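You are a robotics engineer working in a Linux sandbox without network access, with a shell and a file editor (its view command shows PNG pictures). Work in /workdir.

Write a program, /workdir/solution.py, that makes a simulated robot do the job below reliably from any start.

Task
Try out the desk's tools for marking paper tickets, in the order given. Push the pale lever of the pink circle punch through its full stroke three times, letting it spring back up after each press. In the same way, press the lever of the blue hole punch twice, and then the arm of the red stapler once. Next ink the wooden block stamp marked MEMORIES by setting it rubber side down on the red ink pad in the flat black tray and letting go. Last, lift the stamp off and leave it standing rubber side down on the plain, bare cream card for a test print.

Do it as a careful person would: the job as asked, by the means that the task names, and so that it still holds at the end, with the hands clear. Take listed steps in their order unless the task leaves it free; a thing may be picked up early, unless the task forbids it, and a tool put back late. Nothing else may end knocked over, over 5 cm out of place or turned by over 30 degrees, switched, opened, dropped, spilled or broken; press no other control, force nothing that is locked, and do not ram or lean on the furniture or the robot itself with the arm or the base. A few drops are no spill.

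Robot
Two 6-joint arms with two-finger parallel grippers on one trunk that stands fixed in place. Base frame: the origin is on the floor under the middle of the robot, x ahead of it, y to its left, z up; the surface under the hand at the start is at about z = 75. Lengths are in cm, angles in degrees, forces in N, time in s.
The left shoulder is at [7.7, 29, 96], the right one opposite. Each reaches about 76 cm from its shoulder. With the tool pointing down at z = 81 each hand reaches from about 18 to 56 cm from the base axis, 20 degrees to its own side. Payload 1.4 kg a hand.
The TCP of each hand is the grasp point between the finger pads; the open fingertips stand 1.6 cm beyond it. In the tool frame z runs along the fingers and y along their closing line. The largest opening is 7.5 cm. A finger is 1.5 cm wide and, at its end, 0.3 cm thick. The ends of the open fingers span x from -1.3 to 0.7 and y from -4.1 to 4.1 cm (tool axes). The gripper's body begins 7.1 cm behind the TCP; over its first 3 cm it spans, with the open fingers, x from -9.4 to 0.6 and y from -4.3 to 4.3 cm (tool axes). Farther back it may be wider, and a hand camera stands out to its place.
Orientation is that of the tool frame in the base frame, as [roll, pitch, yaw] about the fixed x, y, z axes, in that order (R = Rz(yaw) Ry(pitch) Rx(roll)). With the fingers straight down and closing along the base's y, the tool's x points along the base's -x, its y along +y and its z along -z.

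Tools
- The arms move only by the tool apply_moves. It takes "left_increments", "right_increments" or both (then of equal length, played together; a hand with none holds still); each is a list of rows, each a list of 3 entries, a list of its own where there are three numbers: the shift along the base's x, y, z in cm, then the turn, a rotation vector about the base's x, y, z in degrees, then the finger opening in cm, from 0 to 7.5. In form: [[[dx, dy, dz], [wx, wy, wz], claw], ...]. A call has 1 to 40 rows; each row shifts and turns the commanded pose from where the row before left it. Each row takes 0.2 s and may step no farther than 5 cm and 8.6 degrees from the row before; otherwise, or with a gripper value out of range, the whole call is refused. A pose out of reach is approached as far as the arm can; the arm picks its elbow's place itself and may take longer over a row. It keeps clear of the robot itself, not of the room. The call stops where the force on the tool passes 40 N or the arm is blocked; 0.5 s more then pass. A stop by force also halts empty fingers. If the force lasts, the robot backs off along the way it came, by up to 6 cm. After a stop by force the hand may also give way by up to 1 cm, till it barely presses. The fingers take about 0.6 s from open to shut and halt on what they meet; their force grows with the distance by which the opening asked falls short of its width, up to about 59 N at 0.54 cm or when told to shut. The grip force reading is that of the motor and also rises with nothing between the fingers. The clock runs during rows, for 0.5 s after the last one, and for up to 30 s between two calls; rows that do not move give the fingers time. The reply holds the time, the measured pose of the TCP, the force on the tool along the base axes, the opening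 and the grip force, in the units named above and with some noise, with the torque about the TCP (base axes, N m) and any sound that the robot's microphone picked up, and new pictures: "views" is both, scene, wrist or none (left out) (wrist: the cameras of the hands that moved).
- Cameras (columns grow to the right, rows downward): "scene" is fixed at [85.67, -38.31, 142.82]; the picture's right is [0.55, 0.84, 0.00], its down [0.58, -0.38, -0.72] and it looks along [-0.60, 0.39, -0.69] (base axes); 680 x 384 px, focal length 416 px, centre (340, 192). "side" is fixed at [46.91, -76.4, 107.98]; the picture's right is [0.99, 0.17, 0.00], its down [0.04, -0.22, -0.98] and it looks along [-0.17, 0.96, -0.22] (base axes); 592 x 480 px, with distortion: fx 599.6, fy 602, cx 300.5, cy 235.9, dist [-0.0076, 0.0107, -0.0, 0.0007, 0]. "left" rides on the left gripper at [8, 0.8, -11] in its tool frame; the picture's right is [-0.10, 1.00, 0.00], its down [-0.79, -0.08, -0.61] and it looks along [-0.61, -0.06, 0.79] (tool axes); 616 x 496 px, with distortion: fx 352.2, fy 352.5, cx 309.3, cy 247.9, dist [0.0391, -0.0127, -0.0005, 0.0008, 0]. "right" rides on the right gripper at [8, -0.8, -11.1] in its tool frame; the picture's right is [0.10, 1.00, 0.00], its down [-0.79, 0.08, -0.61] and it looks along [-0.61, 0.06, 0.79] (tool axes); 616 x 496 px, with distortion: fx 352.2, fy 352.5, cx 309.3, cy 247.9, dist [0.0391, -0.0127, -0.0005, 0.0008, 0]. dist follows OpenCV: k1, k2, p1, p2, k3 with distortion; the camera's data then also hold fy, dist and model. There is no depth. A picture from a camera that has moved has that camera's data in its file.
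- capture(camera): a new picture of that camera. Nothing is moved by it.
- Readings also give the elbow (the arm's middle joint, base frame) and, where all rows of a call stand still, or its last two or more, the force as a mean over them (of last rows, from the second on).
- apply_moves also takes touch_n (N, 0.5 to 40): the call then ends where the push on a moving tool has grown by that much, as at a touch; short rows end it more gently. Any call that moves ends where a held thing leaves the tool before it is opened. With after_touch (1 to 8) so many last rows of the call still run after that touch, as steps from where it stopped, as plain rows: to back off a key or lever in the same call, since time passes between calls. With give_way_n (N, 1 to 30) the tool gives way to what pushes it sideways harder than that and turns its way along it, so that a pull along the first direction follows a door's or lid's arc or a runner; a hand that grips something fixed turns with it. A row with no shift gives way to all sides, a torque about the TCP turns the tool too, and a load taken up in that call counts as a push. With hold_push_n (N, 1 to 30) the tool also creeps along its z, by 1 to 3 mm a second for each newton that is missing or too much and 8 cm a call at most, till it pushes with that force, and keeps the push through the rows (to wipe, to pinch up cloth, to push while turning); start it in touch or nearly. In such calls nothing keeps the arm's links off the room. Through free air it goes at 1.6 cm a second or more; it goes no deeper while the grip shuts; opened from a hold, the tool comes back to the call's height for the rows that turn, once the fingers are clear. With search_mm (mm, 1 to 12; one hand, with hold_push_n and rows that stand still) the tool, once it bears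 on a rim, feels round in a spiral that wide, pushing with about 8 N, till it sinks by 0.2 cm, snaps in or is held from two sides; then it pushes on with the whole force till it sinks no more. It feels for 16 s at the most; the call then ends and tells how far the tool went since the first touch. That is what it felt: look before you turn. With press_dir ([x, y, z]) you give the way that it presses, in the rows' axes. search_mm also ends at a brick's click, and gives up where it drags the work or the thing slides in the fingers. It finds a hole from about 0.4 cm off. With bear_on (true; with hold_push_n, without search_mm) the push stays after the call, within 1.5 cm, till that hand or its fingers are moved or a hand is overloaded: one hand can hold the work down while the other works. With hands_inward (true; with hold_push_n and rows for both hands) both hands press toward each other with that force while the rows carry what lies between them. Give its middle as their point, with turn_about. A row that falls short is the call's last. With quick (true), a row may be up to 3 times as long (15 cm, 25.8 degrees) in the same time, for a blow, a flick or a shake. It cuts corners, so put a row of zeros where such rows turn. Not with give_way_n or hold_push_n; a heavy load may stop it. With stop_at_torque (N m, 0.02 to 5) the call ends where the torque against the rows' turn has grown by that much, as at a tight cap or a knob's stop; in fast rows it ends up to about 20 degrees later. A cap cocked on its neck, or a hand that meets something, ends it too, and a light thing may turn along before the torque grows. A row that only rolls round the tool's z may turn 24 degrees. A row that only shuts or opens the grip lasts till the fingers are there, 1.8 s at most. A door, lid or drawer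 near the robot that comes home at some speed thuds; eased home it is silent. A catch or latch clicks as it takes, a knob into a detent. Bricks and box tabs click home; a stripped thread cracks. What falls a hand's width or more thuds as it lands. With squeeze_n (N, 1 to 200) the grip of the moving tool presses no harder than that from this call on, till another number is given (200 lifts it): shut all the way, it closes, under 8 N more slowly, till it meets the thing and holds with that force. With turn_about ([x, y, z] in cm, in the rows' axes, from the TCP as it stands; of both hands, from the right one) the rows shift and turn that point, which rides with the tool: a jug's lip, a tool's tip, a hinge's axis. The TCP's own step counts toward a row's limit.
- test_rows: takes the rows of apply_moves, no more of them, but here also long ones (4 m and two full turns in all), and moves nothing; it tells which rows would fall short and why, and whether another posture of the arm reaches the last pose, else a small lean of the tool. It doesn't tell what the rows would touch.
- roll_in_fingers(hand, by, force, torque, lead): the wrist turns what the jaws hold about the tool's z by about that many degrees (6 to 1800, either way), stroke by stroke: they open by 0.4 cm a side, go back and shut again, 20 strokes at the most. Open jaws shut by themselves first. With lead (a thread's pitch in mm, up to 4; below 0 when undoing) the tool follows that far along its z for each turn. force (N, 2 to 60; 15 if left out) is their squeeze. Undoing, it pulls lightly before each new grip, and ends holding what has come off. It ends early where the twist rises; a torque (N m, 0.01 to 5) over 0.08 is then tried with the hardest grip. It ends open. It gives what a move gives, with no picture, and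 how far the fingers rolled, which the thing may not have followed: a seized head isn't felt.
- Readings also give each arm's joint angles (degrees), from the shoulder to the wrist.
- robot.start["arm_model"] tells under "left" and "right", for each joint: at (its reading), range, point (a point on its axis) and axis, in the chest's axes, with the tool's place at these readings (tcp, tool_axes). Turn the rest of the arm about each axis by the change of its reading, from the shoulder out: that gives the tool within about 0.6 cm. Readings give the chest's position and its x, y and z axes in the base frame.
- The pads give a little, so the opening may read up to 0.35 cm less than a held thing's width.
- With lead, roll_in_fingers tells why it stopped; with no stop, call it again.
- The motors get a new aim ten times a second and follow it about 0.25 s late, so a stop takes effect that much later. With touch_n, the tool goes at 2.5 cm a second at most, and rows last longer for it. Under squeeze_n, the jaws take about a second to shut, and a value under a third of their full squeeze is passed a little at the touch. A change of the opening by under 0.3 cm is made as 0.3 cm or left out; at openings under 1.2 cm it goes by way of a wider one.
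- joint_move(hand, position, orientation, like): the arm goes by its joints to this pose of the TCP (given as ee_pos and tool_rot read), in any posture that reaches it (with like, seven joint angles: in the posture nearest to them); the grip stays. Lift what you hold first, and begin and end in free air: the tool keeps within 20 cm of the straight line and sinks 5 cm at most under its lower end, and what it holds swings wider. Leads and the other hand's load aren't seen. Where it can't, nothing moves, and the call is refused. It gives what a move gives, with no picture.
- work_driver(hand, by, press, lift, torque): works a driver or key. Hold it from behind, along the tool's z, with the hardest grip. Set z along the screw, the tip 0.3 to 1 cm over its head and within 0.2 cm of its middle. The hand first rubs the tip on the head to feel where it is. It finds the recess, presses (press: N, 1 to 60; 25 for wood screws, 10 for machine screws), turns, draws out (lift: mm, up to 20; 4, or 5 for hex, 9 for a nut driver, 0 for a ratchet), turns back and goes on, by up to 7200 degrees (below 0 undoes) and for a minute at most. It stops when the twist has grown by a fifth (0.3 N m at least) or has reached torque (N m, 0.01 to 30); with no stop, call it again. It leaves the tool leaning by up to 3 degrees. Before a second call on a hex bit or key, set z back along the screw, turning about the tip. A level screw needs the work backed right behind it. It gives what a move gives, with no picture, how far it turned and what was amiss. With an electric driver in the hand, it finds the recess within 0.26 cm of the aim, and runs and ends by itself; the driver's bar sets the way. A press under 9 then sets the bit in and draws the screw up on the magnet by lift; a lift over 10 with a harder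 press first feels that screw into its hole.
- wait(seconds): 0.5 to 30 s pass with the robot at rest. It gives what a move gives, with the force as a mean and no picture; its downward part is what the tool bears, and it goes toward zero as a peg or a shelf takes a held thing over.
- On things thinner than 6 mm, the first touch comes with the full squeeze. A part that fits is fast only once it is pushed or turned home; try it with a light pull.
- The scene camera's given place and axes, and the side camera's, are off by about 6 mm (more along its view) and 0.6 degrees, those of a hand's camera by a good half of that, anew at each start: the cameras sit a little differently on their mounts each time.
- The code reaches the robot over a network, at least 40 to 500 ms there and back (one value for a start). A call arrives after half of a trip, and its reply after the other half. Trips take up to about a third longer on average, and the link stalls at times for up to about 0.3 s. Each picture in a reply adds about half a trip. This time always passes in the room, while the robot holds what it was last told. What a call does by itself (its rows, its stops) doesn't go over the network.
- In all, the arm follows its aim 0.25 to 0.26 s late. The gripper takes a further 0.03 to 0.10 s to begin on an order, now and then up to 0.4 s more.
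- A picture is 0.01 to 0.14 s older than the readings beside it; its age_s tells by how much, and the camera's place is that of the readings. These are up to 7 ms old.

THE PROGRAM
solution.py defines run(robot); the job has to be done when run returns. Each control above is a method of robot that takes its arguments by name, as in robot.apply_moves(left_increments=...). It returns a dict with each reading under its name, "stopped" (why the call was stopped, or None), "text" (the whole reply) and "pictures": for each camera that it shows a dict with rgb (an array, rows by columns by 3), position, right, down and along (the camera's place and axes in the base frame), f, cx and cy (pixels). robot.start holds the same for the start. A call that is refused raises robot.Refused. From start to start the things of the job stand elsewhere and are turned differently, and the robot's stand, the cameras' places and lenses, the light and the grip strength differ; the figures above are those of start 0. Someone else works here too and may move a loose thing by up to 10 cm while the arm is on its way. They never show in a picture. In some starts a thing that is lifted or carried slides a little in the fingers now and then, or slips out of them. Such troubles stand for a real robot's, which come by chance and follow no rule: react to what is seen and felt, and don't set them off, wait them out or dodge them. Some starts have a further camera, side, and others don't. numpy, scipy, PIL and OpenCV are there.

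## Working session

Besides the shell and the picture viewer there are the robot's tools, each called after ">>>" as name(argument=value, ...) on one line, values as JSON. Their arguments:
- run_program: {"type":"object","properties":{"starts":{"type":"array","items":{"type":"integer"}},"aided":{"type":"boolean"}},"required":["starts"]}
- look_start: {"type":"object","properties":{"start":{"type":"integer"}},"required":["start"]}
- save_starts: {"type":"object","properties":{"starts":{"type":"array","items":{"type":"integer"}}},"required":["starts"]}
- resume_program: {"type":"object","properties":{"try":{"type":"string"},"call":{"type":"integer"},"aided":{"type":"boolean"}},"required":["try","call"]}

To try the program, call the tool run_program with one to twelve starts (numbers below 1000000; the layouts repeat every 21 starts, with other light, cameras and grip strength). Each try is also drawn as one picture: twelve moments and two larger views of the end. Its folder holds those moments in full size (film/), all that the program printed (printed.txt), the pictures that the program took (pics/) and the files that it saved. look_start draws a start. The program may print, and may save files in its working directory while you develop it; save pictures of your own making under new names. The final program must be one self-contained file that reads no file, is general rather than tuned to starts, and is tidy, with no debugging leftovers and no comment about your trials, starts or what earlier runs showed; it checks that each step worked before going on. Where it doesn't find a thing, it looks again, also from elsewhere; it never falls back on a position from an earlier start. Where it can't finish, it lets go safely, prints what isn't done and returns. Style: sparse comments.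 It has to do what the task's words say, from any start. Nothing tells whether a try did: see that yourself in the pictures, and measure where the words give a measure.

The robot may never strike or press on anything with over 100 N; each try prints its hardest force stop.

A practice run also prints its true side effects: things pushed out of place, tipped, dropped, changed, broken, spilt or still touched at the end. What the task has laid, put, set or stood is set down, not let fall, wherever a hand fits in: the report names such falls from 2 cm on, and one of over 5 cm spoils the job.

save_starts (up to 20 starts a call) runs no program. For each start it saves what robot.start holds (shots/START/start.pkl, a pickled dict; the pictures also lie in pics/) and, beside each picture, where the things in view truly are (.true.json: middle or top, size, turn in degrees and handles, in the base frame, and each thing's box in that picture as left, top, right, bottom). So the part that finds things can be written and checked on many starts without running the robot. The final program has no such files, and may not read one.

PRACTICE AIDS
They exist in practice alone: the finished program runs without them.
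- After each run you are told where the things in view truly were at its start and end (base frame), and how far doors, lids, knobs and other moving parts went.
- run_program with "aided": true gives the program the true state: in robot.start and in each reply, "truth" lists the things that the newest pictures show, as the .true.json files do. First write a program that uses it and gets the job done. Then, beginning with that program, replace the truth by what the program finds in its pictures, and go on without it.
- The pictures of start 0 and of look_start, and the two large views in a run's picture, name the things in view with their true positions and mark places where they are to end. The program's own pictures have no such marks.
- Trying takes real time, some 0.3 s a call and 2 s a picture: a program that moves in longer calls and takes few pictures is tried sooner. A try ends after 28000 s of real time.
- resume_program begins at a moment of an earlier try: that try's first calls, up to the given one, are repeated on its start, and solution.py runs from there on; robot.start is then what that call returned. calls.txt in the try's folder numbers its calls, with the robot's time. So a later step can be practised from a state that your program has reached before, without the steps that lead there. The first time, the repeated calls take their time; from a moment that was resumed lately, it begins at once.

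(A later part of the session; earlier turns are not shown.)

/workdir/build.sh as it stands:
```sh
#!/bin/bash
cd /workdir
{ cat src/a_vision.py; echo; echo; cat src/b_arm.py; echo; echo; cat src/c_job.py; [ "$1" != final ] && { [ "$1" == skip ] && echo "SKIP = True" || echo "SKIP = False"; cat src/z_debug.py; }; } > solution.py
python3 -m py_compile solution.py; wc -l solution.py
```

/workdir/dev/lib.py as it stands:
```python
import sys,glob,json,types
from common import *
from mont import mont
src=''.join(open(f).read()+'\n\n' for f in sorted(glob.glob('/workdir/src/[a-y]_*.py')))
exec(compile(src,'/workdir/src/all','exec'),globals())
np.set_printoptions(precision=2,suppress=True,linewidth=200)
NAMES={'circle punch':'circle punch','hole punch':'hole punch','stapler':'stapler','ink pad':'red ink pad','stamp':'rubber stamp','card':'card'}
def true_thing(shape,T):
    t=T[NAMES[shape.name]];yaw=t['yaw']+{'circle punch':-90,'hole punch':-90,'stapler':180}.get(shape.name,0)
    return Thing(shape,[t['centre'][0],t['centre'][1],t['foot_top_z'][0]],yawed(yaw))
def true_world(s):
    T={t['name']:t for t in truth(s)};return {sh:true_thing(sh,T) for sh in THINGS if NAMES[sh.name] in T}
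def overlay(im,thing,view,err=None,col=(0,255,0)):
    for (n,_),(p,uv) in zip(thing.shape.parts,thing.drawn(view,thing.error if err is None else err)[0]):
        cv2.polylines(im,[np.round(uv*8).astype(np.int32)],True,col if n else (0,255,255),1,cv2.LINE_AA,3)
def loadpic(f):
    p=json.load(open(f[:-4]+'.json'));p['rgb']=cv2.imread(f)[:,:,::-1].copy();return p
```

```bash
cd /workdir; cat src/b_arm.py; cat src/z_debug.py
```

```text
# The arms

BEAM = Thing(Shape("beam", None, None, [(None, block(-16, 16.5, 44, 79.5, 85.8))]), np.zeros(3), np.eye(3))


class Arm:
    """One arm. Poses are true ones, as far as the hand's camera has shown the readings' error."""

    def __init__(self, robot, side):
        self.robot, self.side, self.state = robot, side, robot.start
        self.opening = WIDE
        self.off_place, self.off_axes = np.zeros(3), np.eye(3)
        self.grip = None
        self._read_model(robot.start["arm_model"][side], np.array(robot.start["chest position"]))
        self._find_mount()

    def _read_model(self, model, chest):
        used = [k for k, (low, high) in enumerate(model["range"]) if high > low]
        self.rest, self.range = np.array(model["at"])[used], np.array(model["range"])[used]
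        self.points, self.pins = np.array(model["point"])[used] + chest, np.array(model["axis"])[used]
        self.rest_pose = np.array(model["tcp"]) + chest, np.array(model["tool_axes"]).T
        base, shoulder, elbow, wrist, fifth, last = self.points
        centre = last + self.pins[5] * ((fifth - last) @ self.pins[5])
        self.centre = (centre - self.rest_pose[0]) @ self.rest_pose[1]
        self.links = np.linalg.norm([(shoulder - base) * [1, 1, 0], elbow - shoulder, wrist - elbow, centre - wrist],
                                    axis=1)
        out, across, _ = yawed(self.bearing(centre)).T
        self.senses = np.sign((self.pins * [UP, across, across, across, out, -self.rest_pose[1][:, 2]]).sum(1))
        self.zero = self.rest - self.senses * self._angles(*self.rest_pose)[0]

    def _find_mount(self):
        """Finds how the camera truly sits on the hand, from the fingers in its picture."""
        picture = self.state["pictures"].get(self.side) or self.capture()
        hand = Thing(hand_shape(self.width), *self.read_pose)
        view = View(picture, doubt=(0.006, 0.3))
        error = refine(hand, view, FIXED, reach=0.8).error
        self.mount = hand.local(view.place + error[3:]), hand.axes.T @ turn(error[:3]) @ view.axes
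        case = combinations((-0.6, 0.6), (-0.6, 0.6), (-0.5, -1.9)).T @ self.mount[1].T + self.mount[0]
        stalk = np.linspace(case.mean(0), [-1.0, 0.0, -12.6], 6)[1:]
        self.camera_balls = np.r_[np.c_[case, [0.6] * 8], np.c_[stalk, [0.8] * 5]]

    # Kinematics

    def bearing(self, place):
        return heading_of(place - self.points[0])

    def _angles(self, place, axes):
        offset, upper, fore, hand = self.links
        centre = place + axes @ self.centre
        bearing = self.bearing(centre)
        plane = yawed(bearing)
        tool = np.swapaxes(plane, -1, -2) @ axes
        pitch = np.arctan2(tool[..., 0, 2], -tool[..., 2, 2])
        out = np.linalg.norm((centre - self.points[0])[..., :2], axis=-1) - offset - hand * np.sin(pitch)
        up = centre[..., 2] + hand * np.cos(pitch) - self.points[1, 2]
        span = np.hypot(out, up)
        bend = np.arccos(np.clip((span ** 2 - upper ** 2 - fore ** 2) / (2 * upper * fore), -1, 1))
        shoulder = np.arctan2(out, up) - np.arctan2(fore * np.sin(bend), upper + fore * np.cos(bend))
        pin = tool[..., 0, :] * np.cos(pitch)[..., None] + tool[..., 2, :] * np.sin(pitch)[..., None]
        angles = [np.radians(bearing), shoulder, bend, np.pi - pitch - shoulder - bend,
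                  np.arcsin(np.clip(tool[..., 1, 2], -1, 1)), np.arctan2(-pin[..., 1], -pin[..., 0])]
        return np.degrees(np.stack(angles, -1)), upper + fore - span

    def joints(self, place, axes):
        """The joint angles for true poses, and how much reach is left there."""
        angles, spare = self._angles(place - self.off_place, self.off_axes.T @ axes)
        return self.zero + self.senses * angles, spare

    def leeway(self, place, axes):
        """Reach left at true poses; 6 degrees to a joint's limit count as 1 cm."""
        angles, spare = self.joints(place, axes)
        return np.minimum(spare, np.minimum(angles - self.range[:, 0], self.range[:, 1] - angles).min(-1) / 6)

    def pose_at(self, angles):
        place, axes = self.rest_pose
        for point, pin, change in zip(self.points[::-1], self.pins[::-1], np.radians(angles - self.rest)[::-1]):
            rotation = turn(pin * change)
            place, axes = point + rotation @ (place - point), rotation @ axes
        return place + self.off_place, self.off_axes @ axes

    def clearance(self, places, axes, things, opening, grip=None):
        """The least gap that hand, camera and load leave to the things, the desk and the robot's beam."""
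        fingers = [(x, side * (opening + thick) / 2, z, thick / 2 + 0.1) for side in (-1, 1)
                   for z, far, thick in FINGER + [(-2.6, -3.3, 1.45)] for x in np.linspace(far, 0.4, 3)]
        body = [(x, y, -8.0, 1.2) for x in (-8.3, -4.3, -0.3) for y in (-3.6, 0, 3.6)]
        motor = [(-4.3, 0, -12.0, 3.2), (-4.3, 0, -17.0, 3.2), (-10.0, 0, -16.5, 3.2)]
        carried = [np.r_[([x, 0, 1.25] - grip[0]) @ grip[1], 1.7] for x in (-1.8, 0, 1.8)] if grip else []
        balls = np.vstack([*fingers, *body, *motor, *carried, self.camera_balls])
        centres = places[:, None] + balls[:, :3] @ np.swapaxes(axes, -1, -2)
        gaps = np.where(balls[:, 2] < -5, centres[..., 2] - DESK, np.inf)
        for thing in [BEAM, *things]:
            gaps = np.minimum(gaps, thing.distance(centres) - 0.5)
        return (gaps - balls[:, 3]).min(1)

    def raised(self, place, axes, by):
        """A pose higher up, drawn in or out as far as the joints demand."""
        shifts = np.array(sorted(np.arange(-12, 12.1, 0.25), key=abs))
        places = place + by * UP + np.outer(shifts, yawed(self.bearing(place))[:, 0])
        leeway = self.leeway(places, axes)
        return places[np.argmax(leeway >= min(0.7, leeway.max()))], axes

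    def way(self, start, end, level):
        """Poses between two others on one level, turning as the joints' shortest way does."""
        first, last = (self.joints(*self.raised(*pose, level - pose[0][2]))[0] for pose in (start, end))
        poses = map(self.pose_at, np.linspace(first, last, int(np.abs(last - first).max() / 4) + 2))
        return [self.raised(*pose, level - pose[0][2]) for pose in poses]

    def lookout(self, thing, axes, things):
        """A pose like the given one from which the camera sees the whole thing, below the fingers."""
        swing, lean, span, angle = combinations((0, -20, 20, -45, 45), range(-40, 31, 10), (23, 27, 32), (20, 24))
        heading, tilt = leaning(axes)
        poses = pointing(heading + swing, min(tilt, 20) + lean)
        ray = np.c_[-np.sin(np.radians(angle)), 0 * angle, np.cos(np.radians(angle))] * span[:, None]
        lenses = thing.at(thing.shape.points.mean(0)) - (poses @ ray[..., None])[..., 0]
        places = lenses - poses @ self.mount[0]
        rim = thing.at(thing.shape.parts[-1][1])
        sight = rim + np.linspace(0.1, 0.8, 12)[:, None, None, None] * (lenses[:, None] - rim)
        others = [other for other in things if other is not thing]
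        hidden = np.any([other.distance(sight) < 0.5 for other in [BEAM, *others]], axis=(0, 1)).mean(1)
        room = np.minimum(self.leeway(places, poses) * 3, self.clearance(places, poses, things, self.gape, self.grip))
        marks = np.minimum(room, 3.5) - 3 * hidden - np.abs([swing, lean, span, angle]).T @ [0.012, 0.02, 0.05, 0.01]
        best = np.argmax(marks)
        return places[best], poses[best]

    # Readings

    @property
    def read_pose(self):
        axes = Rotation.from_euler("xyz", self.state[self.side + "_tool_rot"], degrees=True).as_matrix()
        return np.array(self.state[self.side + "_ee_pos"], float), axes

    @property
    def place(self):
        return self.read_pose[0] + self.off_place

    @property
    def axes(self):
        return self.off_axes @ self.read_pose[1]

    @property
    def pose(self):
        return self.place, self.axes

    @property
    def held(self):
        """The stamp in the fingers; grip is the hand's pose in its frame."""
        axes = self.axes @ self.grip[1].T
        return Thing(STAMP, self.place - axes @ self.grip[0], axes)

    @property
    def gape(self):
        return max(self.width, self.opening)

    @property
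    def width(self):
        return self.state[self.side + "_gripper_width"]

    @property
    def push(self):
        """How hard the tool bears down."""
        return self.state.get(self.side + "_mean force", self.state[self.side + "_wrist_force"])[2]

    def capture(self):
        self.state = self.robot.wait(seconds=0.5)
        return self.robot.capture(camera=self.side)["pictures"][self.side]

    def view(self, doubt=(0.05, 0.7)):
        """A new picture from the hand, with the fingers blanked out."""
        picture = self.capture()
        hand = Thing(hand_shape(self.width), self.place, self.axes)
        view = View(picture, (hand.at(self.mount[0]), hand.axes @ self.mount[1]), hand.place, doubt)
        for _, points in hand.shape.parts:
            view.hide(hand.at(points))
        return view

    def correct(self, view, error):
        """Takes the error that a fit found in the hand's view as that of the readings."""
        view.settle(error)
        self.off_place, self.off_axes = self.off_place + error[3:], turn(error[:3]) @ self.off_axes

    # Moves

    def play(self, steps, rest=0):
        """Runs steps of shift and turn, then rests."""
        rows = [[list(map(float, step[:3])), list(map(float, step[3:])), float(self.opening)]
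                for step in list(steps) + [np.zeros(6)] * rest]
        for first in range(0, len(rows), 40):
            try:
                self.state = self.robot.apply_moves(**{self.side + "_increments": rows[first:first + 40]})
            except self.robot.Refused as why:
                raise Mishap(f"a move was refused: {why}") from why
            if self.grip and self.width < 1.5:
                self.grip = None
                raise Mishap("the stamp slipped out of the fingers")
            if self.state["stopped"]:
                raise Mishap(f"the {self.side} arm was stopped: {self.state['stopped']}")

    def steps(self, start, end, pace):
        step = np.r_[end[0] - start[0], np.degrees(self.off_axes.T @ rotvec_of(end[1] @ start[1].T))]
        count = int(max(np.linalg.norm(step[:3]) / pace, np.linalg.norm(step[3:]) / 6)) + 1
        return [step / count] * count

    def lower(self, by, pace=1.5):
        count = int(abs(by) / pace) + 1
        self.play([np.r_[-by / count * UP, 0, 0, 0]] * count, rest=2)

    def steer(self, place, axes, within=0.3, slack=0.0, pace=1.2):
        """Goes straight to a pose and makes up for what the soft joints fall short of it.

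        The height may be off by slack more: turning back would only wind up the joints' friction.
        """
        for left in range(4, -1, -1):
            miss = place - self.place
            if abs(miss[2]) < slack:
                miss[2] = 0
            if np.linalg.norm(miss) < within and angle_between(axes, self.axes) < 1 + 3 * within:
                return
            if left:
                self.play(self.steps(self.pose, (self.place + miss, axes), pace), rest=1)
        if np.linalg.norm(miss) > within + 0.8:
            raise Mishap(f"the {self.side} hand did not get to where it was sent")

    def rise(self, by):
        self.steer(*self.raised(*self.pose, by), within=0.8, slack=1.2)

    def travel(self, place, axes, things, within):
        """Goes to a pose by the lowest way that keeps clear of the things."""
        for level in max(self.place[2], place[2]) + np.arange(0, 20, 1.5):
            poses = self.way(self.pose, (place, axes), level)
            places, turns = map(np.array, zip(*poses))
            short = np.linalg.norm(np.ptp(places, axis=0)) < 3 and len(poses) < 4
            if short or self.clearance(places, turns, things, self.gape, self.grip).min() > 2.5:
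                break
        poses = [self.pose, *poses]
        self.play([step for a, b in zip(poses, poses[1:]) for step in self.steps(a, b, 2.5)], rest=1)
        if level > place[2] + 1:
            self.steer(*poses[-1], within=0.7, slack=1.5)
        self.steer(place, axes, within, slack=0.7)

    def set_fingers(self, opening):
        if opening != self.opening:
            self.opening = opening
            self.play([], rest=4)


# ---- development hooks
import sys, time, pickle, copy
np.set_printoptions(precision=2, suppress=True, linewidth=220)
LOG = open("log.txt", "w")
def log(*a):
    print(*a, file=LOG, flush=True)
class Proxy:
    def __init__(s, robot):
        s.robot, s.start, s.Refused, s.n = robot, robot.start, robot.Refused, 0
    def __getattr__(s, name):
        def call(**k):
            r = getattr(s.robot, name)(**k); s.n += 1; s.last = r
            f = sys._getframe(1); chain = []
            while f and len(chain) < 5 and f.f_code.co_name not in ("work", "attempt"):
                if f.f_code.co_name not in ("play", "wrapper"): chain.append(f.f_code.co_name)
                f = f.f_back
            side = "left" if "left_increments" in k or k.get("camera") == "left" else "right"
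            rows = k.get(side + "_increments", [])
            d = np.sum([x[0] for x in rows], 0) if rows else ""
            extra = [l for l in r["text"].split("\n") if not l.startswith(("left", "right", "chest", "clock"))]
            if name != "wait": log("  #%d t%.0f" % (s.n, r.get("clock", 0)), "<".join(chain[:3]), k.get("camera", side[0]), len(rows) or "", d, "p", r.get(side + "_ee_pos"), "F", r.get(side + "_mean force", r.get(side + "_wrist_force")), "w", r.get(side + "_gripper_width"), " ".join(extra)[:260] if name != "capture" else "")
            return r
        return call
_refine, _view, FITS, SHOT = refine, Arm.view, [], [0]
def refine(thing, view, *a, **k):
    f = _refine(thing, view, *a, **k); g = Thing(f.shape, f.place, f.axes); g.score, g.error = f.score, f.error
    g.guess = (thing.place.copy(), thing.axes.copy(), thing.shape.parts[-1]); FITS.append((g, copy.copy(view), f.place.copy())); return f
def save_fit(tag):
    if not FITS: return
    view = FITS[-1][1]; im = view.rgb[:, :, ::-1].copy(); SHOT[0] += 1
    im[view.free == 0] = im[view.free == 0] // 2 + np.uint8([60, 0, 0])
    keep = []
    for name in dict.fromkeys(x[0].shape.name for x in FITS):
        f, view, place = max([x for x in FITS if x[0].shape.name == name], key=lambda x: x[0].score - np.linalg.norm(x[0].axes[:, 2] - x[0].guess[1][:, 2]))
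        for (n, _), (p, uv) in zip(f.shape.parts, f.drawn(view, f.error)[0]):
            cv2.polylines(im, [np.round(uv * 8).astype(np.int32)], True, (0, 255, 0) if n else (0, 255, 255), 1, cv2.LINE_AA, 3)
        log("FIT", SHOT[0], tag, name + ("*" if len(f.shape.parts) == 3 and name == "stamp" else ""), "%.2f" % f.score, place, "yaw %.0f pitch %.0f" % (f.yaw, np.degrees(f.axes[2, 0])), "err", np.degrees(f.error[:2]), "%.2f" % f.error[5])
        keep.append((view.place, view.axes, view.pivot, view.doubt, name, place, f.axes, f.error, f.guess, tag))
    cv2.putText(im, "%s %.2f" % (tag, f.score), (150, 22), 0, 0.8, (0, 0, 255), 2)
    cv2.imwrite("fit%02d.jpg" % SHOT[0], im)
    pickle.dump((cv2.imencode(".png", view.rgb)[1], np.packbits(view.free), view.focal, view.centre, view.radial, keep), open("fit%02d.pkl" % SHOT[0], "wb"))
def hook(cls, name, after):
    plain = getattr(cls, name)
    def wrapper(self, *a, **k):
        del FITS[:]; t = time.process_time(); out = None
        try:
            out = plain(self, *a, **k); return out
        finally:
            after(self, a, out, time.process_time() - t)
    setattr(cls, name, wrapper)
def tilt_of(axes): return "head %.0f tilt %.0f" % (wrapped(heading_of(axes[:, 1]) - 90), np.degrees(np.arctan2(-axes[2, 0], -axes[2, 2])))
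def held_text(h): return "grip %s %s" % (h[0], tilt_of(h[1])) if h else "none"
hook(Job, "sight", lambda s, a, o, t: (save_fit("sight"), log("   off", a[0].off_place, np.degrees(rotvec_of(a[0].off_axes)), "change", o)))
hook(Job, "sight_held", lambda s, a, o, t: (save_fit("held"), log("   off", a[0].off_place)))
hook(Job, "check_hold", lambda s, a, o, t: (save_fit("hold"), log("   ", held_text(a[0].grip))))
hook(Job, "survey", lambda s, a, o, t: log("SURVEY %.1fs" % t, *["%s %s %.0f %.2f;" % (k.name, v.place, v.yaw, v.score) for k, v in s.things.items()]))
hook(Job, "choose_grip", lambda s, a, o, t: log("GRIP %.1fs" % t, *((o[0].side, o[1][0], tilt_of(s.things[STAMP].axes @ o[1][1]), "w%.0f" % width_at(o[1]), "direct %.2f handing %.2f" % (s.best_spot(o[0], a[1], o[1])[0], s.handing_cost(o[0], a[1], o[1]))) if o else ())))
hook(Job, "look_ahead", lambda s, a, o, t: log("AHEAD %.1fs" % t))
hook(Job, "close_on", lambda s, a, o, t: log("CLOSE", a[0].side, held_text(a[1]), "F", a[0].state[a[0].side + "_wrist_force"], "w", a[0].width))
hook(Job, "plan_press", lambda s, a, o, t: log("PRESS", a[0].shape.name, *((o[0].side, tilt_of(o[1])) if o else ())))
hook(Job, "set_down", lambda s, a, o, t: log("DOWN miss %.2f" % (a[0].place[2] - a[1]), tilt_of(a[0].axes), "room", a[0].clearance(a[0].place[None], a[0].axes[None], s.obstacles(STAMP, INK_PAD, CARD), 3.0), "leeway %.1f" % a[0].leeway(*a[0].pose)))
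hook(Job, "plan_meeting", lambda s, a, o, t: log("MEET %.1fs" % t, o[0], heading_of(o[1][:, 0])))
_lower = Arm.lower
def lower(self, by, *a, **k):
    f = sys._getframe(1)
    if by < -2 and "sunk" in f.f_locals: log("STROKE sunk %.2f force %.1f pushed %.1f firm %d" % (f.f_locals["sunk"], self.push, -by, f.f_locals["firm"]))
    return _lower(self, by, *a, **k)
Arm.lower = lower
if SKIP: Job.press = lambda *a: None
_print = print
def print(*a, **k):
    _print(*a, **k)
    if "file" not in k: log("SAYS", *a)
_run = run
def run(robot):
    _run(Proxy(robot))
```

```bash
cd /workdir; cat src/c_job.py
```

```text
# The job

# Where each lever is pressed, how far it sinks there, and the force that brings it home.
LEVERS = {
    CIRCLE_PUNCH: ((2.3, 0, 7.25), 2.25, 24),
    HOLE_PUNCH: ((3.7, 0, 7.2), 2.0, 21),
    STAPLER: ((4.0, 0, 5.7), 1.8, 15),
}
FINGERTIP = 1.6
GRIP_HEIGHT = 2.1
STEEPEST = 50
SURE = 0.45
HANDING_COST = 0.4
# Where the other hand waits, in the stamp's frame, before it takes the stamp over.
WATCHING = np.array([12.0, 0, 10.0]), pointing(180, 15)


def top_of(thing):
    return thing.place[2] + thing.shape.points[:, 2].max()


def risk(room):
    """A cost that grows steeply as the room to spare runs out."""
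    return np.exp(-np.maximum(room, -5) / 0.7)


def grips():
    """Ways to hold the stamp: the hand's pose in its frame, and a cost."""
    tilts = np.arange(0, 56, 5)
    ways = np.c_[combinations([0], tilts, (0, 0.8, 1.5, 2.1)), combinations([90], tilts, (0, 0.7))]
    for heading, tilt, back in ways.T:
        grip = GRIP_HEIGHT * UP - back * yawed(heading)[:, 0], pointing(heading, tilt)
        yield grip, 0.002 * tilt + 0.04 * back ** 2 + heading / 300


def width_at(grip):
    return np.abs(grip[1][:, 1]) @ [6.0, 3.0, 2.5]


def taking_grip(grip):
    """How the other hand can take the stamp's +x end and stay clear of this grip, or None."""
    corners = np.array([(far, 0, z) for z, far, _ in (FINGER[0], FINGER[-1])])
    for tilt in range(45, 72, 2):
        place, axes = np.array([2.2, 0, GRIP_HEIGHT]), pointing(180, tilt)
        gaps = place[0] + corners @ axes[0] - grip[0][0] - corners @ grip[1][0]
        if width_at(grip) < 4 and (gaps > [0.6, 1.7]).all():
            return place, axes
    return None


def rim_left(target, places, yaws):
    """How far the rubber stays within the card or the pad's felt, at poses in their frame."""
    _, length, width = target.patch
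    along, across = np.abs([np.cos(np.radians(yaws)), np.sin(np.radians(yaws))])
    return np.minimum(length / 2 - np.abs(places[..., 0]) - 2.7 * along - 1.2 * across,
                      width / 2 - np.abs(places[..., 1]) - 2.7 * across - 1.2 * along)


def spots_on(target):
    """Places and yaws in the card's or the pad's frame at which the stamp stands wholly on it, and their costs."""
    yaw, x, y = combinations(np.arange(0, 360, 7.5), np.arange(-1, 1.1, 0.5), np.arange(-1, 1.1, 0.5))
    places = np.c_[x, y, np.full_like(x, target.points[:, 2].max())]
    rim = rim_left(target, places, yaw)
    good = rim >= 0.3
    return places[good], yaw[good], (0.08 * (x ** 2 + y ** 2) + 0.7 * risk(rim))[good]


def hand_at(places, axes, grip, steepest=STEEPEST):
    """The hand's poses for poses of the stamp; where the hand may lean no farther, the stamp tilts."""
    heading, tilt = leaning(grip[1])
    hand = pointing(heading, min(tilt, steepest))
    points = (STAMP.points - grip[0]) @ grip[1] @ hand.T
    return places - axes @ np.r_[points.mean(0)[:2], points[:, 2].min()], axes @ hand


class Job:
    def __init__(self, robot):
        self.robot = robot
        self.arms = [Arm(robot, side) for side in ("left", "right")]
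        self.things = {}
        self.ruled_out = {shape: [] for shape in THINGS}
        self.spots = {target: spots_on(target) for target in (INK_PAD, CARD)}
        self.strokes = dict.fromkeys(LEVERS, 0)

    def obstacles(self, *but):
        return [thing for shape, thing in self.things.items() if shape not in but]

    def other(self, arm):
        return self.arms[arm is self.arms[0]]

    @property
    def holder(self):
        return next((arm for arm in self.arms if arm.grip), None)

    def park(self, arm):
        place = arm.points[0] * [1, 1.15, 0] + [22, 0, 98]
        if np.linalg.norm(place - arm.place) > 4:
            arm.travel(place, pointing(0, 0), self.obstacles(), 2.0)

    # Looking

    def fixed_views(self):
        for camera in ("scene", "side"):
            if camera in self.robot.start["pictures"]:
                yield View(self.robot.capture(camera=camera)["pictures"][camera])

    def hand_views(self):
        for arm in self.arms:
            if not arm.grip:
                inward = -np.sign(arm.points[0, 1])
                for x, y, heading in ((24, 0, 0), (28, 20, 0), (34, 18, -70), (32, -8, 70)):
                    place = arm.points[0] * [1, 1, 0] + [x, y * inward, 96]
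                    arm.travel(place, pointing(heading * inward, 0), self.obstacles(), 2.0)
                    yield arm.view()
                self.park(arm)

    def survey(self, shapes, views):
        """Looks for things in one view after the other, till all are found."""
        for view in views:
            for shape in shapes:
                fit = shape not in self.things and search(shape, view, ruled_out=self.ruled_out[shape])
                if shape is STAMP and fit and INK_PAD in self.things:
                    raised = search(shape, view, top_of(self.things[INK_PAD]), self.ruled_out[shape])
                    fit = raised if raised and self.under(raised) is INK_PAD else fit
                if fit and fit.score > SURE:
                    self.things[shape] = fit
            if set(shapes) <= set(self.things):
                break

    def find(self, shape):
        if shape not in self.things:
            self.survey([shape], itertools.chain(self.fixed_views(), self.hand_views()))
        if shape not in self.things:
            self.ruled_out[shape].clear()
            raise Mishap(f"the {shape.name} is nowhere to be seen")
        return self.things[shape]

    def under(self, stamp):
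        """The pad or the card, if the stamp is on it."""
        for shape in {INK_PAD, CARD} & set(self.things):
            ground = self.things[shape]
            if abs(stamp.place[2] - top_of(ground)) < 0.5 and rim_left(shape, ground.local(stamp.place), 0) > -1.5:
                return shape
        return None

    def locate(self, shape, view, guess, doubt):
        """Fits a thing at its guessed pose, else near it, else anywhere."""
        fit = track(guess, view, doubt)
        if fit.score < 0.75 and doubt is not RESTING:
            fit = best_of([fit, track(guess, view)])
        if fit.score < 0.6:
            fit = best_of([fit, search(shape, view, guess.place[2], self.ruled_out[shape])])
        if fit.score < SURE:
            self.ruled_out[shape].append(self.things.pop(shape).place)
            raise Mishap(f"the {shape.name} is not where it was")
        if shape.period == 180 and fit.axes[:, 0] @ guess.axes[:, 0] < 0:
            fit.axes = fit.reversed().axes
        fit.shape = shape
        return fit

    def sight(self, arm, shape):
        """Looks from the hand at a thing, to learn how the two lie; tells how far off that was."""
        thing = self.things[shape]
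        ground = shape is STAMP and self.under(thing) or shape
        known, before = self.things[ground], thing.local(arm.place)
        view = arm.view((0.025 if ground is STAMP else 0.05, 0.7))
        if arm.grip:
            view.hide(arm.held.at(STAMP.points), 10)
        # Seen nearly end on, the stamp shows little of how it is turned or how far off it is.
        grazing = shape is STAMP and view.elevation(thing) < 28
        guess = known
        if ground is not shape:
            guess = Thing(ground.topped(None, known.local(thing.at(STAMP.points))), *known.pose)
        fit = self.locate(ground, view, guess, UNTURNED if grazing and ground is STAMP else RESTING)
        arm.correct(view, fit.error)
        # A small misfit is the fixed camera's error, which all things share.
        shift = fit.place - known.place
        moved = np.linalg.norm(shift) > (1.7 if ground is STAMP else 3.5)
        carried = Thing(STAMP, *fit.world(*known.own(*thing.pose)))
        for other in () if moved else self.things.values():
            other.place = other.place + shift
        self.things[ground] = fit
        if ground is not shape:
            self.things[STAMP] = self.locate(STAMP, view, carried, FIXED if grazing else RESTING)
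        change = np.linalg.norm(self.things[shape].local(arm.place) - before)
        if np.linalg.norm(self.things[shape].place - thing.place) > 3.5:
            raise Mishap(f"the {shape.name} has been moved")
        return change

    def look_from_afar(self, arm, shape, axes):
        self.park(self.other(arm))
        arm.travel(*arm.lookout(self.things[shape], axes, self.obstacles()), self.obstacles(), 1.0)
        self.sight(arm, shape)

    def close_in(self, arm, shape, goal):
        """Brings the hand just above the pose that goal() gives, till a look from there agrees."""
        for _ in range(3):
            arm.travel(*arm.raised(*goal(), 3.5), self.obstacles(), 0.5)
            if self.sight(arm, shape) < 1.0:
                return
        raise Mishap(f"the hand does not come to rest over the {shape.name}")

    # Levers

    def plan_press(self, thing):
        plans = []
        spot, stroke, _ = LEVERS[thing.shape]
        swing, tilt = combinations(np.arange(-40, 41, 10), np.arange(0, 36, 5))
        for arm in self.arms:
            axes = pointing(arm.bearing(thing.at(spot)) + swing, tilt)
            places = thing.at(spot) - FINGERTIP * axes[:, :, 2]
            room = np.min([arm.leeway(places + 4 * UP, axes), arm.leeway(places - 11 * UP, axes),
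                           arm.clearance(places - stroke * UP, axes, self.obstacles(thing.shape), 0.0)], axis=0)
            far = np.linalg.norm(thing.at(spot) - arm.points[0])
            marks = np.minimum(room, 3) - 0.03 * np.abs(tilt - 10) - 0.01 * np.abs(swing) - 0.02 * far
            best = np.argmax(marks)
            plans.append((marks[best], room[best], arm, axes[best]))
        _, room, arm, axes = max(plans, key=lambda plan: plan[0])
        if room < 0:
            raise Mishap(f"the {thing.shape.name} is out of reach")
        return arm, axes

    def press(self, shape, times):
        """Works a lever through its full stroke, letting it spring back each time."""
        spot, stroke, force = LEVERS[shape]
        arm, axes = self.plan_press(self.find(shape))

        def touch():
            return self.things[shape].at(spot) - FINGERTIP * axes[:, 2], axes

        arm.set_fingers(0.0)
        self.look_from_afar(arm, shape, axes)
        while self.strokes[shape] < times:
            self.close_in(arm, shape, touch)
            arm.steer(*arm.raised(*touch(), 1.2), within=0.2, slack=0.5)
            if not self.stroke(arm, touch()[0][2] - stroke, force):
                raise Mishap(f"the {shape.name} did not go through its stroke")
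            self.strokes[shape] += 1
            arm.steer(*arm.raised(*touch(), 3.5), within=0.8)

    def stroke(self, arm, home, force):
        """Pushes down till the lever lies firm, and lets go; tells whether that was at the stroke's end."""
        pushed, firm = 0.0, 0
        while pushed < 13 and arm.place[2] > home - 1.2 and arm.push < force + 6:
            height, push = arm.place[2], arm.push
            step = 1.0 if push < 13 else 0.7
            try:
                arm.lower(step, pace=0.5 if push < 10 else 0.15)
            except Mishap:
                # As the paper gives way, the lever may strike its stop hard enough to halt the arm.
                return push > 12 and abs(height - home) < 1.2
            pushed += step
            firm = firm + 1 if height - arm.place[2] < 0.12 * step else 0
            if firm >= 2 and arm.push > force:
                break
        sunk = home - arm.place[2]
        arm.lower(-pushed)
        return abs(sunk) < 1.0 and firm > 0

    # Planning for the stamp

    def hazard(self, arm, places, axes, opening):
        """The cost of too little reach or room for the hand at these poses."""
        cost = 4 * risk(arm.leeway(places, axes))
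        within = np.flatnonzero(cost < 5)
        gaps = np.full(len(cost), -5.0)
        for part in np.array_split(within, len(within) // 2000 + 1):
            gaps[part] = arm.clearance(places[part], axes[part], self.obstacles(STAMP, INK_PAD, CARD), opening)
        return cost + 2.5 * risk(gaps)

    def best_spot(self, arm, target, grip):
        """The cost of setting the stamp down with this grip, and its pose in the target's frame."""
        places, yaws, cost = self.spots[target]
        poses = hand_at(*self.things[target].world(places, yawed(yaws)), grip)
        cost = cost + self.hazard(arm, *poses, width_at(grip) + 1)
        best = np.argmin(cost)
        return cost[best] + 0.04 * max(0, leaning(grip[1])[1] - STEEPEST), (places[best], yawed(yaws[best]))

    def handing_cost(self, arm, target, grip):
        taking = taking_grip(grip)
        return HANDING_COST + self.best_spot(self.other(arm), target, taking)[0] if taking else np.inf

    def plan_grip(self, arms, stamp, target):
        """The cost, arm, stamp's frame and grip that best suit where the stamp is and where it is to go."""
        best = 8.0, None, None, None
        for arm, (grip, cost) in itertools.product(arms, grips()):
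            ways = stamp, stamp.reversed()
            places, axes = map(np.array, zip(*(way.world(*grip) for way in ways)))
            hazards = self.hazard(arm, places, axes, width_at(grip) + 1.5)
            cost += hazards.min()
            if cost < best[0]:
                short = grip[0] + [0.5, 0, 0], grip[1]
                cost += min(self.best_spot(arm, target, grip)[0], self.handing_cost(arm, target, short))
            if cost < best[0]:
                best = cost, arm, ways[np.argmin(hazards)], grip
        return best

    def choose_grip(self, arms, target):
        _, arm, way, grip = self.plan_grip(arms, self.things[STAMP], target)
        if not arm:
            raise Mishap(f"no hand can take the stamp to the {target.name}")
        self.things[STAMP] = way
        return arm, grip

    def look_ahead(self):
        """Makes those spots on the pad dear from which it is hard to get the stamp to the card."""
        self.find(CARD)
        pad = self.find(INK_PAD)
        places, yaws, cost = spots_on(INK_PAD)
        for yaw in np.unique(yaws % 180):
            stamp = Thing(STAMP, *pad.world(places[0] * UP, yawed(yaw)))
            cost[yaws % 180 == yaw] += min(self.plan_grip(self.arms, stamp, CARD)[0], 2.5)
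        self.spots[INK_PAD] = places, yaws, cost - cost.min()

    def widest(self, arm, place, axes, width):
        """The widest opening that keeps the fingers clear of what stands round the stamp."""
        openings = np.linspace(WIDE, width + 1.2, 6)
        gaps = [arm.clearance(place[None], axes[None], self.obstacles(STAMP, INK_PAD, CARD), opening)[0]
                for opening in openings]
        return openings[np.argmin(risk(np.array(gaps)) + risk((openings - width) / 2))]

    # Moving the stamp

    def close_on(self, arm, grip):
        arm.set_fingers(0.0)
        if abs(arm.width - width_at(grip) + 0.1) > 0.5:
            arm.set_fingers(self.widest(arm, *arm.pose, width_at(grip)))
            raise Mishap("the fingers missed the stamp")
        arm.grip = grip
        self.things.pop(STAMP)

    def check_hold(self, arm):
        """Looks at how the stamp sits in the fingers; tells how far it has slid."""
        view, before = arm.view(EXACT), arm.grip
        fit = track(arm.held, view, GRIPPED, reach=1.2)
        if fit.score > SURE:
            arm.grip = fit.own(*arm.pose)
        return np.linalg.norm(arm.grip[0] - before[0]) + 0.1 * angle_between(arm.grip[1], before[1])

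    def pick(self, target):
        self.find(STAMP)
        arm, grip = self.choose_grip(self.arms, target)
        arm.set_fingers(WIDE)
        self.look_from_afar(arm, STAMP, self.things[STAMP].world(*grip)[1])
        arm, grip = self.choose_grip([arm], target)

        def grasp():
            return self.things[STAMP].world(*grip)

        arm.set_fingers(self.widest(arm, *grasp(), width_at(grip)))
        self.close_in(arm, STAMP, grasp)
        arm.steer(*arm.raised(*grasp(), 2.2), slack=0.6)
        arm.steer(*grasp(), pace=0.7)
        self.close_on(arm, grip)
        arm.rise(3.0)
        return arm

    def plan_meeting(self, giver, taker):
        """A pose for the stamp that is low over the desk and that both hands reach with ease."""
        x, y, lift, yaw = combinations(np.arange(28, 62, 3), np.arange(-15, 16, 3), (4, 7, 10), np.arange(0, 360, 15))
        places, axes = np.c_[x, y, DESK + lift], yawed(yaw)
        hands = [(arm, *hand_at(places, axes, grip, 90))
                 for arm, grip in ((giver, giver.grip), (taker, taking_grip(giver.grip)), (taker, WATCHING))]
        cost = 0.02 * lift + 0.002 * np.abs(wrapped(yaw + 90 * np.sign(giver.points[0, 1])))
        for (arm, spots, turns), back in itertools.product(hands, (0, 5)):
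            cost = cost + 20 * risk(arm.leeway(spots - back * turns[:, :, 2], turns) / 1.5)
        good = np.argsort(cost)[:1500]
        for arm, spots, turns in hands:
            cost[good] += 20 * risk(arm.clearance(spots[good], turns[good], self.obstacles(), WIDE, arm.grip))
        best = good[np.argmin(cost[good])]
        return places[best], axes[best]

    def hand_over(self, giver):
        taker = self.other(giver)
        meeting = self.plan_meeting(giver, taker)
        taker.set_fingers(WIDE)
        taker.travel(*hand_at(*meeting, WATCHING), self.obstacles(), 1.0)
        giver.travel(*hand_at(*meeting, giver.grip, 90), self.obstacles(), 0.7)
        try:
            self.take(taker, giver)
            giver.grip = None
            giver.set_fingers(WIDE)
        finally:
            self.things.pop(STAMP, None)
            empty = self.other(self.holder or giver)
            empty.steer(empty.place - 6 * empty.axes[:, 2], empty.axes, within=1.0)
        return taker

    def take(self, taker, giver):
        """Shuts the free hand on the end of the stamp that the other holds out."""
        self.check_hold(giver)
        self.things[STAMP] = giver.held
        stamp = self.sight_held(taker, GRIPPED * [1, 1, 1, 2, 20, 1])
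        pitch = stamp.axes[2, 0] - giver.held.axes[2, 0]
        grip = taking_grip((giver.grip[0], turn([0, pitch, 0]) @ giver.grip[1]))
        if not grip:
            raise Mishap("the stamp has slid in the fingers")
        place, axes = stamp.world(*grip)
        taker.steer(place - 3.5 * axes[:, 2], axes, within=0.4)
        taker.steer(*self.sight_held(taker, UNTURNED / 20).world(*grip), pace=0.7)
        self.close_on(taker, grip)

    def sight_held(self, taker, doubt):
        view = taker.view((0.02, 0.5))
        fit = self.things[STAMP] = track(self.things[STAMP], view, doubt)
        if fit.score < SURE:
            raise Mishap("the stamp is not to be seen in the other hand")
        taker.correct(view, fit.error)
        return fit

    def put(self, arm, target):
        def goal():
            return hand_at(*self.things[target].world(*spot), arm.grip)

        spot = self.best_spot(arm, target, arm.grip)[1]
        self.look_from_afar(arm, target, goal()[1])
        spot = self.best_spot(arm, target, arm.grip)[1]
        self.close_in(arm, target, goal)
        if self.check_hold(arm) > 1.2:
            raise Mishap("the stamp has slid in the fingers")
        arm.steer(*arm.raised(*goal(), 1.5), within=0.25, slack=0.5)
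        self.set_down(arm, goal()[0][2])
        self.let_go(arm, top_of(self.things[target]))

    def set_down(self, arm, height):
        """Lowers the stamp till it bears, then takes the push off again."""
        start = arm.place[2]
        for steps in range(1, 15):
            before = arm.place[2]
            arm.lower(0.4)
            above, halted = arm.place[2] - height, before - arm.place[2] < 0.15
            if halted and (arm.push > 3.8 and above < 0.5 or arm.push > 6 and above < 1.5):
                arm.lower(start - arm.place[2] - 0.4 * steps + 0.2)
                return
            if arm.push > 8 or above < -1.5:
                break
        raise Mishap("the stamp did not come to rest where it should")

    def let_go(self, arm, level):
        stamp, width = arm.held, width_at(arm.grip)
        self.things[STAMP] = Thing(STAMP, np.r_[stamp.place[:2], level], yawed(stamp.yaw))
        arm.grip = None
        arm.set_fingers(self.widest(arm, *arm.pose, width))
        arm.rise(5.0)

    def stand_stamp(self, target):
        """Stands the stamp on the pad or the card, lets go, and looks whether it stands there."""
        self.find(target)
        if target is INK_PAD:
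            self.look_ahead()
        arm = self.holder or self.pick(target)
        self.check_hold(arm)
        handing, direct = self.handing_cost(arm, target, arm.grip), self.best_spot(arm, target, arm.grip)[0]
        if min(handing, direct) > 3:
            self.put_back(arm)
            raise Mishap("the stamp needs a new grip")
        if handing < direct:
            arm = self.hand_over(arm)
            self.check_hold(arm)
        self.put(arm, target)
        self.sight(arm, STAMP)
        stamp, ground = self.things[STAMP], self.things[target]
        if rim_left(target, ground.local(stamp.place), stamp.yaw - ground.yaw) < -0.4:
            raise Mishap(f"the stamp is not wholly on the {target.name}")

    def put_back(self, arm):
        """Stands the stamp on the pad, or else on a free part of the desk."""
        if INK_PAD in self.things and self.best_spot(arm, INK_PAD, arm.grip)[0] < 4:
            return self.put(arm, INK_PAD)
        x, y, yaw = combinations(np.arange(28, 42, 2), arm.points[0, 1] + np.arange(-15, 16, 3), np.arange(0, 360, 15))
        places, axes = hand_at(np.c_[x, y, 0 * x + DESK], yawed(yaw), arm.grip)
        room = np.minimum(arm.leeway(places, axes), arm.clearance(places, axes, self.obstacles(), WIDE, arm.grip))
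        best = np.argmax(room)
        self.park(self.other(arm))
        arm.travel(*arm.raised(places[best], axes[best], 2.0), self.obstacles(), 0.7)
        self.set_down(arm, places[best, 2])
        self.let_go(arm, DESK)

    # Putting it together

    def draw_back(self):
        """Lifts both hands clear, and parks those that are empty."""
        for arm in self.arms:
            try:
                if arm.place[2] < DESK + 10:
                    arm.rise(4.0)
                if not arm.grip:
                    self.park(arm)
            except Mishap as why:
                print(f"Also, {why}.")

    def attempt(self, action, *args):
        for _ in range(6):
            try:
                return action(*args)
            except Mishap as why:
                print(f"Trying again: {why}.")
                self.draw_back()
        return action(*args)

    def work(self):
        steps = [
            ("three strokes of the circle punch", self.press, CIRCLE_PUNCH, 3),
            ("two strokes of the hole punch", self.press, HOLE_PUNCH, 2),
            ("one stroke of the stapler", self.press, STAPLER, 1),
            ("inking the stamp", self.stand_stamp, INK_PAD),
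            ("standing the stamp on the card", self.stand_stamp, CARD),
        ]
        try:
            self.survey(THINGS, itertools.chain(self.fixed_views(), self.hand_views()))
            while steps:
                self.attempt(*steps[0][1:])
                steps.pop(0)
        except Mishap as why:
            print(f"Stopped: {why}. Not done: {', '.join(step[0] for step in steps)}.")
        try:
            if self.holder:
                self.put_back(self.holder)
        except Mishap as why:
            print(f"The stamp could not be put down: {why}.")
        self.draw_back()


def run(robot):
    Job(robot).work()
```

```bash
cd /workdir; ./build.sh skip; cat dev/sum.py; cat dev/mock.py | head -150
```

```text
1327 solution.py
import sys,re,glob
for d in sys.argv[2:]:
  for r in sorted(glob.glob('/workdir/runs/'+d)):
    print('==',r.split('/')[-1]); on=False
    for l in open(r+'/log.txt'):
        on=on or l.startswith(sys.argv[1])
        if not on or l.startswith(('  #','   off','SURVEY','AHEAD')): continue
        l=re.sub(' +',' ',l.rstrip()).replace('[ ','[').replace(' ]',']'); l=re.sub(r' err \[-?0\. -?0\.\] -?0\.00','',l); l=re.sub(r' pitch -?0\b','',l)
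        if l.startswith('FIT') and ('sight ink' in l or 'sight card' in l or 'punch' in l or 'stapler' in l) and float(re.search(r' (-?\d\.\d\d) \[',l)[1])>0.7: continue
        print(l[:130])
"""Ideal kinematic stand-in for the robot, for smoke tests: mock.py start[:event] ..."""
from lib import *
import copy
RGB={'pink':(190,90,120),'pale':(225,225,220),'dark':(35,35,38),'blue':(60,80,170),'red':(150,45,48),'wood':(175,135,90),'cream':(226,213,194),None:(120,120,120)}
class Mock:
    class Refused(Exception): pass
    def __init__(s,k,event=''):
        s.s0=start(k); s.world=true_world(k); s.event=event; s.calls=0; s.strokes={x:0 for x in LEVERS}; s.down=None; s.notes=[]
        s.cmd={};s.pose={};s.w={};s.F={};s.mount={};s.hold={};s.lifts=0;s.carried=0
        for h in ('left','right'):
            p=np.array(s.s0[h+'_ee_pos']);a=Rotation.from_euler('xyz',s.s0[h+'_tool_rot'],degrees=True).as_matrix()
            s.cmd[h]=[p,a];s.pose[h]=(p,a);s.w[h]=7.5;s.F[h]=0
            cp,ca=camera_pose(s.s0['pictures'][h]);s.mount[h]=((cp-p)@a,a.T@ca)
        s.start=dict(s.s0,pictures={c:s.picture(c) for c in s.s0['pictures']})
    def picture(s,c):
        p=dict(s.s0['pictures'][c])
        if c in s.pose:
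            q,a=s.pose[c];ca=a@s.mount[c][1];p.update(position=q+a@s.mount[c][0],right=ca[:,0],down=ca[:,1],along=ca[:,2])
        v=View(p);im=np.full(p['rgb'].shape,222,np.uint8)
        things=sorted(s.world.values(),key=lambda t:(t.shape is not CARD,t.shape is not INK_PAD,-np.linalg.norm(t.place-v.place)))
        if c in s.pose: things.append(Thing(hand_shape(s.w[c]),*s.pose[c]))
        for t in things:
            if ((t.at(t.shape.points)-v.place)@v.axes[:,2]).min()<1 and t.shape.name!='hand': continue
            parts=t.shape.parts
            if t.shape is STAMP: parts=[('red',parts[0][1]),parts[1]][::1 if t.local(v.place)[2]>0.3 else -1]
            for n,pts in parts:
                cv2.fillConvexPoly(im,cv2.convexHull(np.round(v.project(t.at(pts))*8).astype(np.int32)),RGB[n],cv2.LINE_AA,3)
        p['rgb']=im;return p
    def reply(s):
        s.calls+=1;r={'stopped':None,'text':'','pictures':{}}
        assert s.calls<1500
        for h,(p,a) in s.pose.items():
            r[h+'_ee_pos']=list(p);r[h+'_tool_rot']=list(Rotation.from_matrix(a).as_euler('xyz',degrees=True));r[h+'_gripper_width']=s.w[h];r[h+'_wrist_force']=[0,0,s.F[h]]
        return r
    def wait(s,seconds): return s.reply()
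    def capture(s,camera): return {'pictures':{camera:s.picture(camera)}}
    def level(s,p):
        pad=s.world[INK_PAD];return 76.6 if (np.abs(pad.local(p))[:2]<[4.4,3]).all() else 75.0
    def settle(s,axes=None):
        t=s.world[STAMP];c=t.at([0,0,1.25]);a=t.axes if axes is None else axes
        k=np.argmax(np.abs(a[2]));up=a[:,k]*np.sign(a[2,k]);a=Rotation.align_vectors([UP],[up])[0].as_matrix()@a
        t.axes=a;t.place=c-a@[0,0,1.25];drop=t.at(STAMP.points)[:,2].min()-s.level(c);t.place[2]-=drop
        s.notes.append('rest %s drop %.1f up %s'%(np.round(c[:2],1),drop,np.round(a[2]).astype(int)))
    def apply_moves(s,**k):
        (key,rows),=[(a,b) for a,b in k.items() if a.endswith('increments')];h=key[:-11];st=s.world[STAMP]
        assert 1<=len(rows)<=40
        for d,w,claw in rows:
            assert np.linalg.norm(d)<=5 and np.linalg.norm(w)<=8.6 and 0<=claw<=7.5,(d,w,claw)
            c=s.cmd[h];c[0]=c[0]+d;c[1]=turn(np.radians(w))@c[1];p,a=c[0].copy(),c[1];s.F[h]=0
            tip=p+1.6*a[:,2]
            for sh,(spot,stroke,force) in LEVERS.items():
                top=s.world[sh].at(spot)
                if np.linalg.norm((tip-top)[:2])<1.5 and tip[2]<top[2]:
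                    over=top[2]-stroke-tip[2];s.F[h]=5*max(over,0)+5;p[2]+=max(over,0)
                    if over>1 and s.down is not sh: s.down=sh;s.strokes[sh]+=1
                elif s.down is sh and s.w[h]<1: s.down=None
            if h in s.hold and len(s.hold)==1:
                st.axes=a@s.hold[h][1].T;st.place=p-st.axes@s.hold[h][0];under=s.level(st.place)-st.at(STAMP.points)[:,2].min()
                if under>0: p[2]+=under;st.place[2]+=under;s.F[h]=4*under
                s.carried+=np.linalg.norm(d)
                if s.event.startswith('slip') and s.lifts==int(s.event[4]) and s.carried>float(s.event[6:] or 12):
                    roll={'u':[0,0,0],'s':[90,0,0],'t':[180,0,0],'e':[0,90,0]}[s.event[5]];s.hold.clear();s.event='';s.settle(yawed(st.yaw+25)@turn(np.radians(roll)));s.w[h]=0
            s.pose[h]=(p,a)
            if claw<s.w[h] and h not in s.hold:
                g=st.own(p,a);wid=np.abs(g[1][:,1])@[6,3,2.5];s.w[h]=claw
                if s.w[h]<wid and (np.abs(st.local(p+0.7*a[:,2])-[0,0,1.25])<[3,1.8,1.6]).all(): s.hold[h]=g;s.w[h]=wid-0.1;s.lifts+=1;s.carried=0
            elif claw>s.w[h]:
                s.w[h]=claw
                if s.hold.pop(h,None) and not s.hold: s.settle()
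            if s.event=='move' and np.linalg.norm(p-st.place)<9: s.event='';st.place=st.place+[1,6,0];st.axes=yawed(20)@st.axes
        return s.reply()
def one(arg):
    import io,contextlib,traceback
    k,_,ev=arg.partition(':');m=Mock(int(k),ev);out=io.StringIO()
    with contextlib.redirect_stdout(out):
        try: run(m)
        except Exception: print(traceback.format_exc()[-700:])
    st=m.world[STAMP]
    return '%s calls %d strokes %s lifts %d off card %s up %.2f held %s %s\n%s'%(arg,m.calls,list(m.strokes.values()),m.lifts,np.round(m.world[CARD].local(st.place),1),st.axes[2,2],list(m.hold),m.notes if ev else '',out.getvalue())
if __name__=='__main__':
    from multiprocessing import Pool
    print(''.join(Pool(2).map(one,sys.argv[1:],1)))
```

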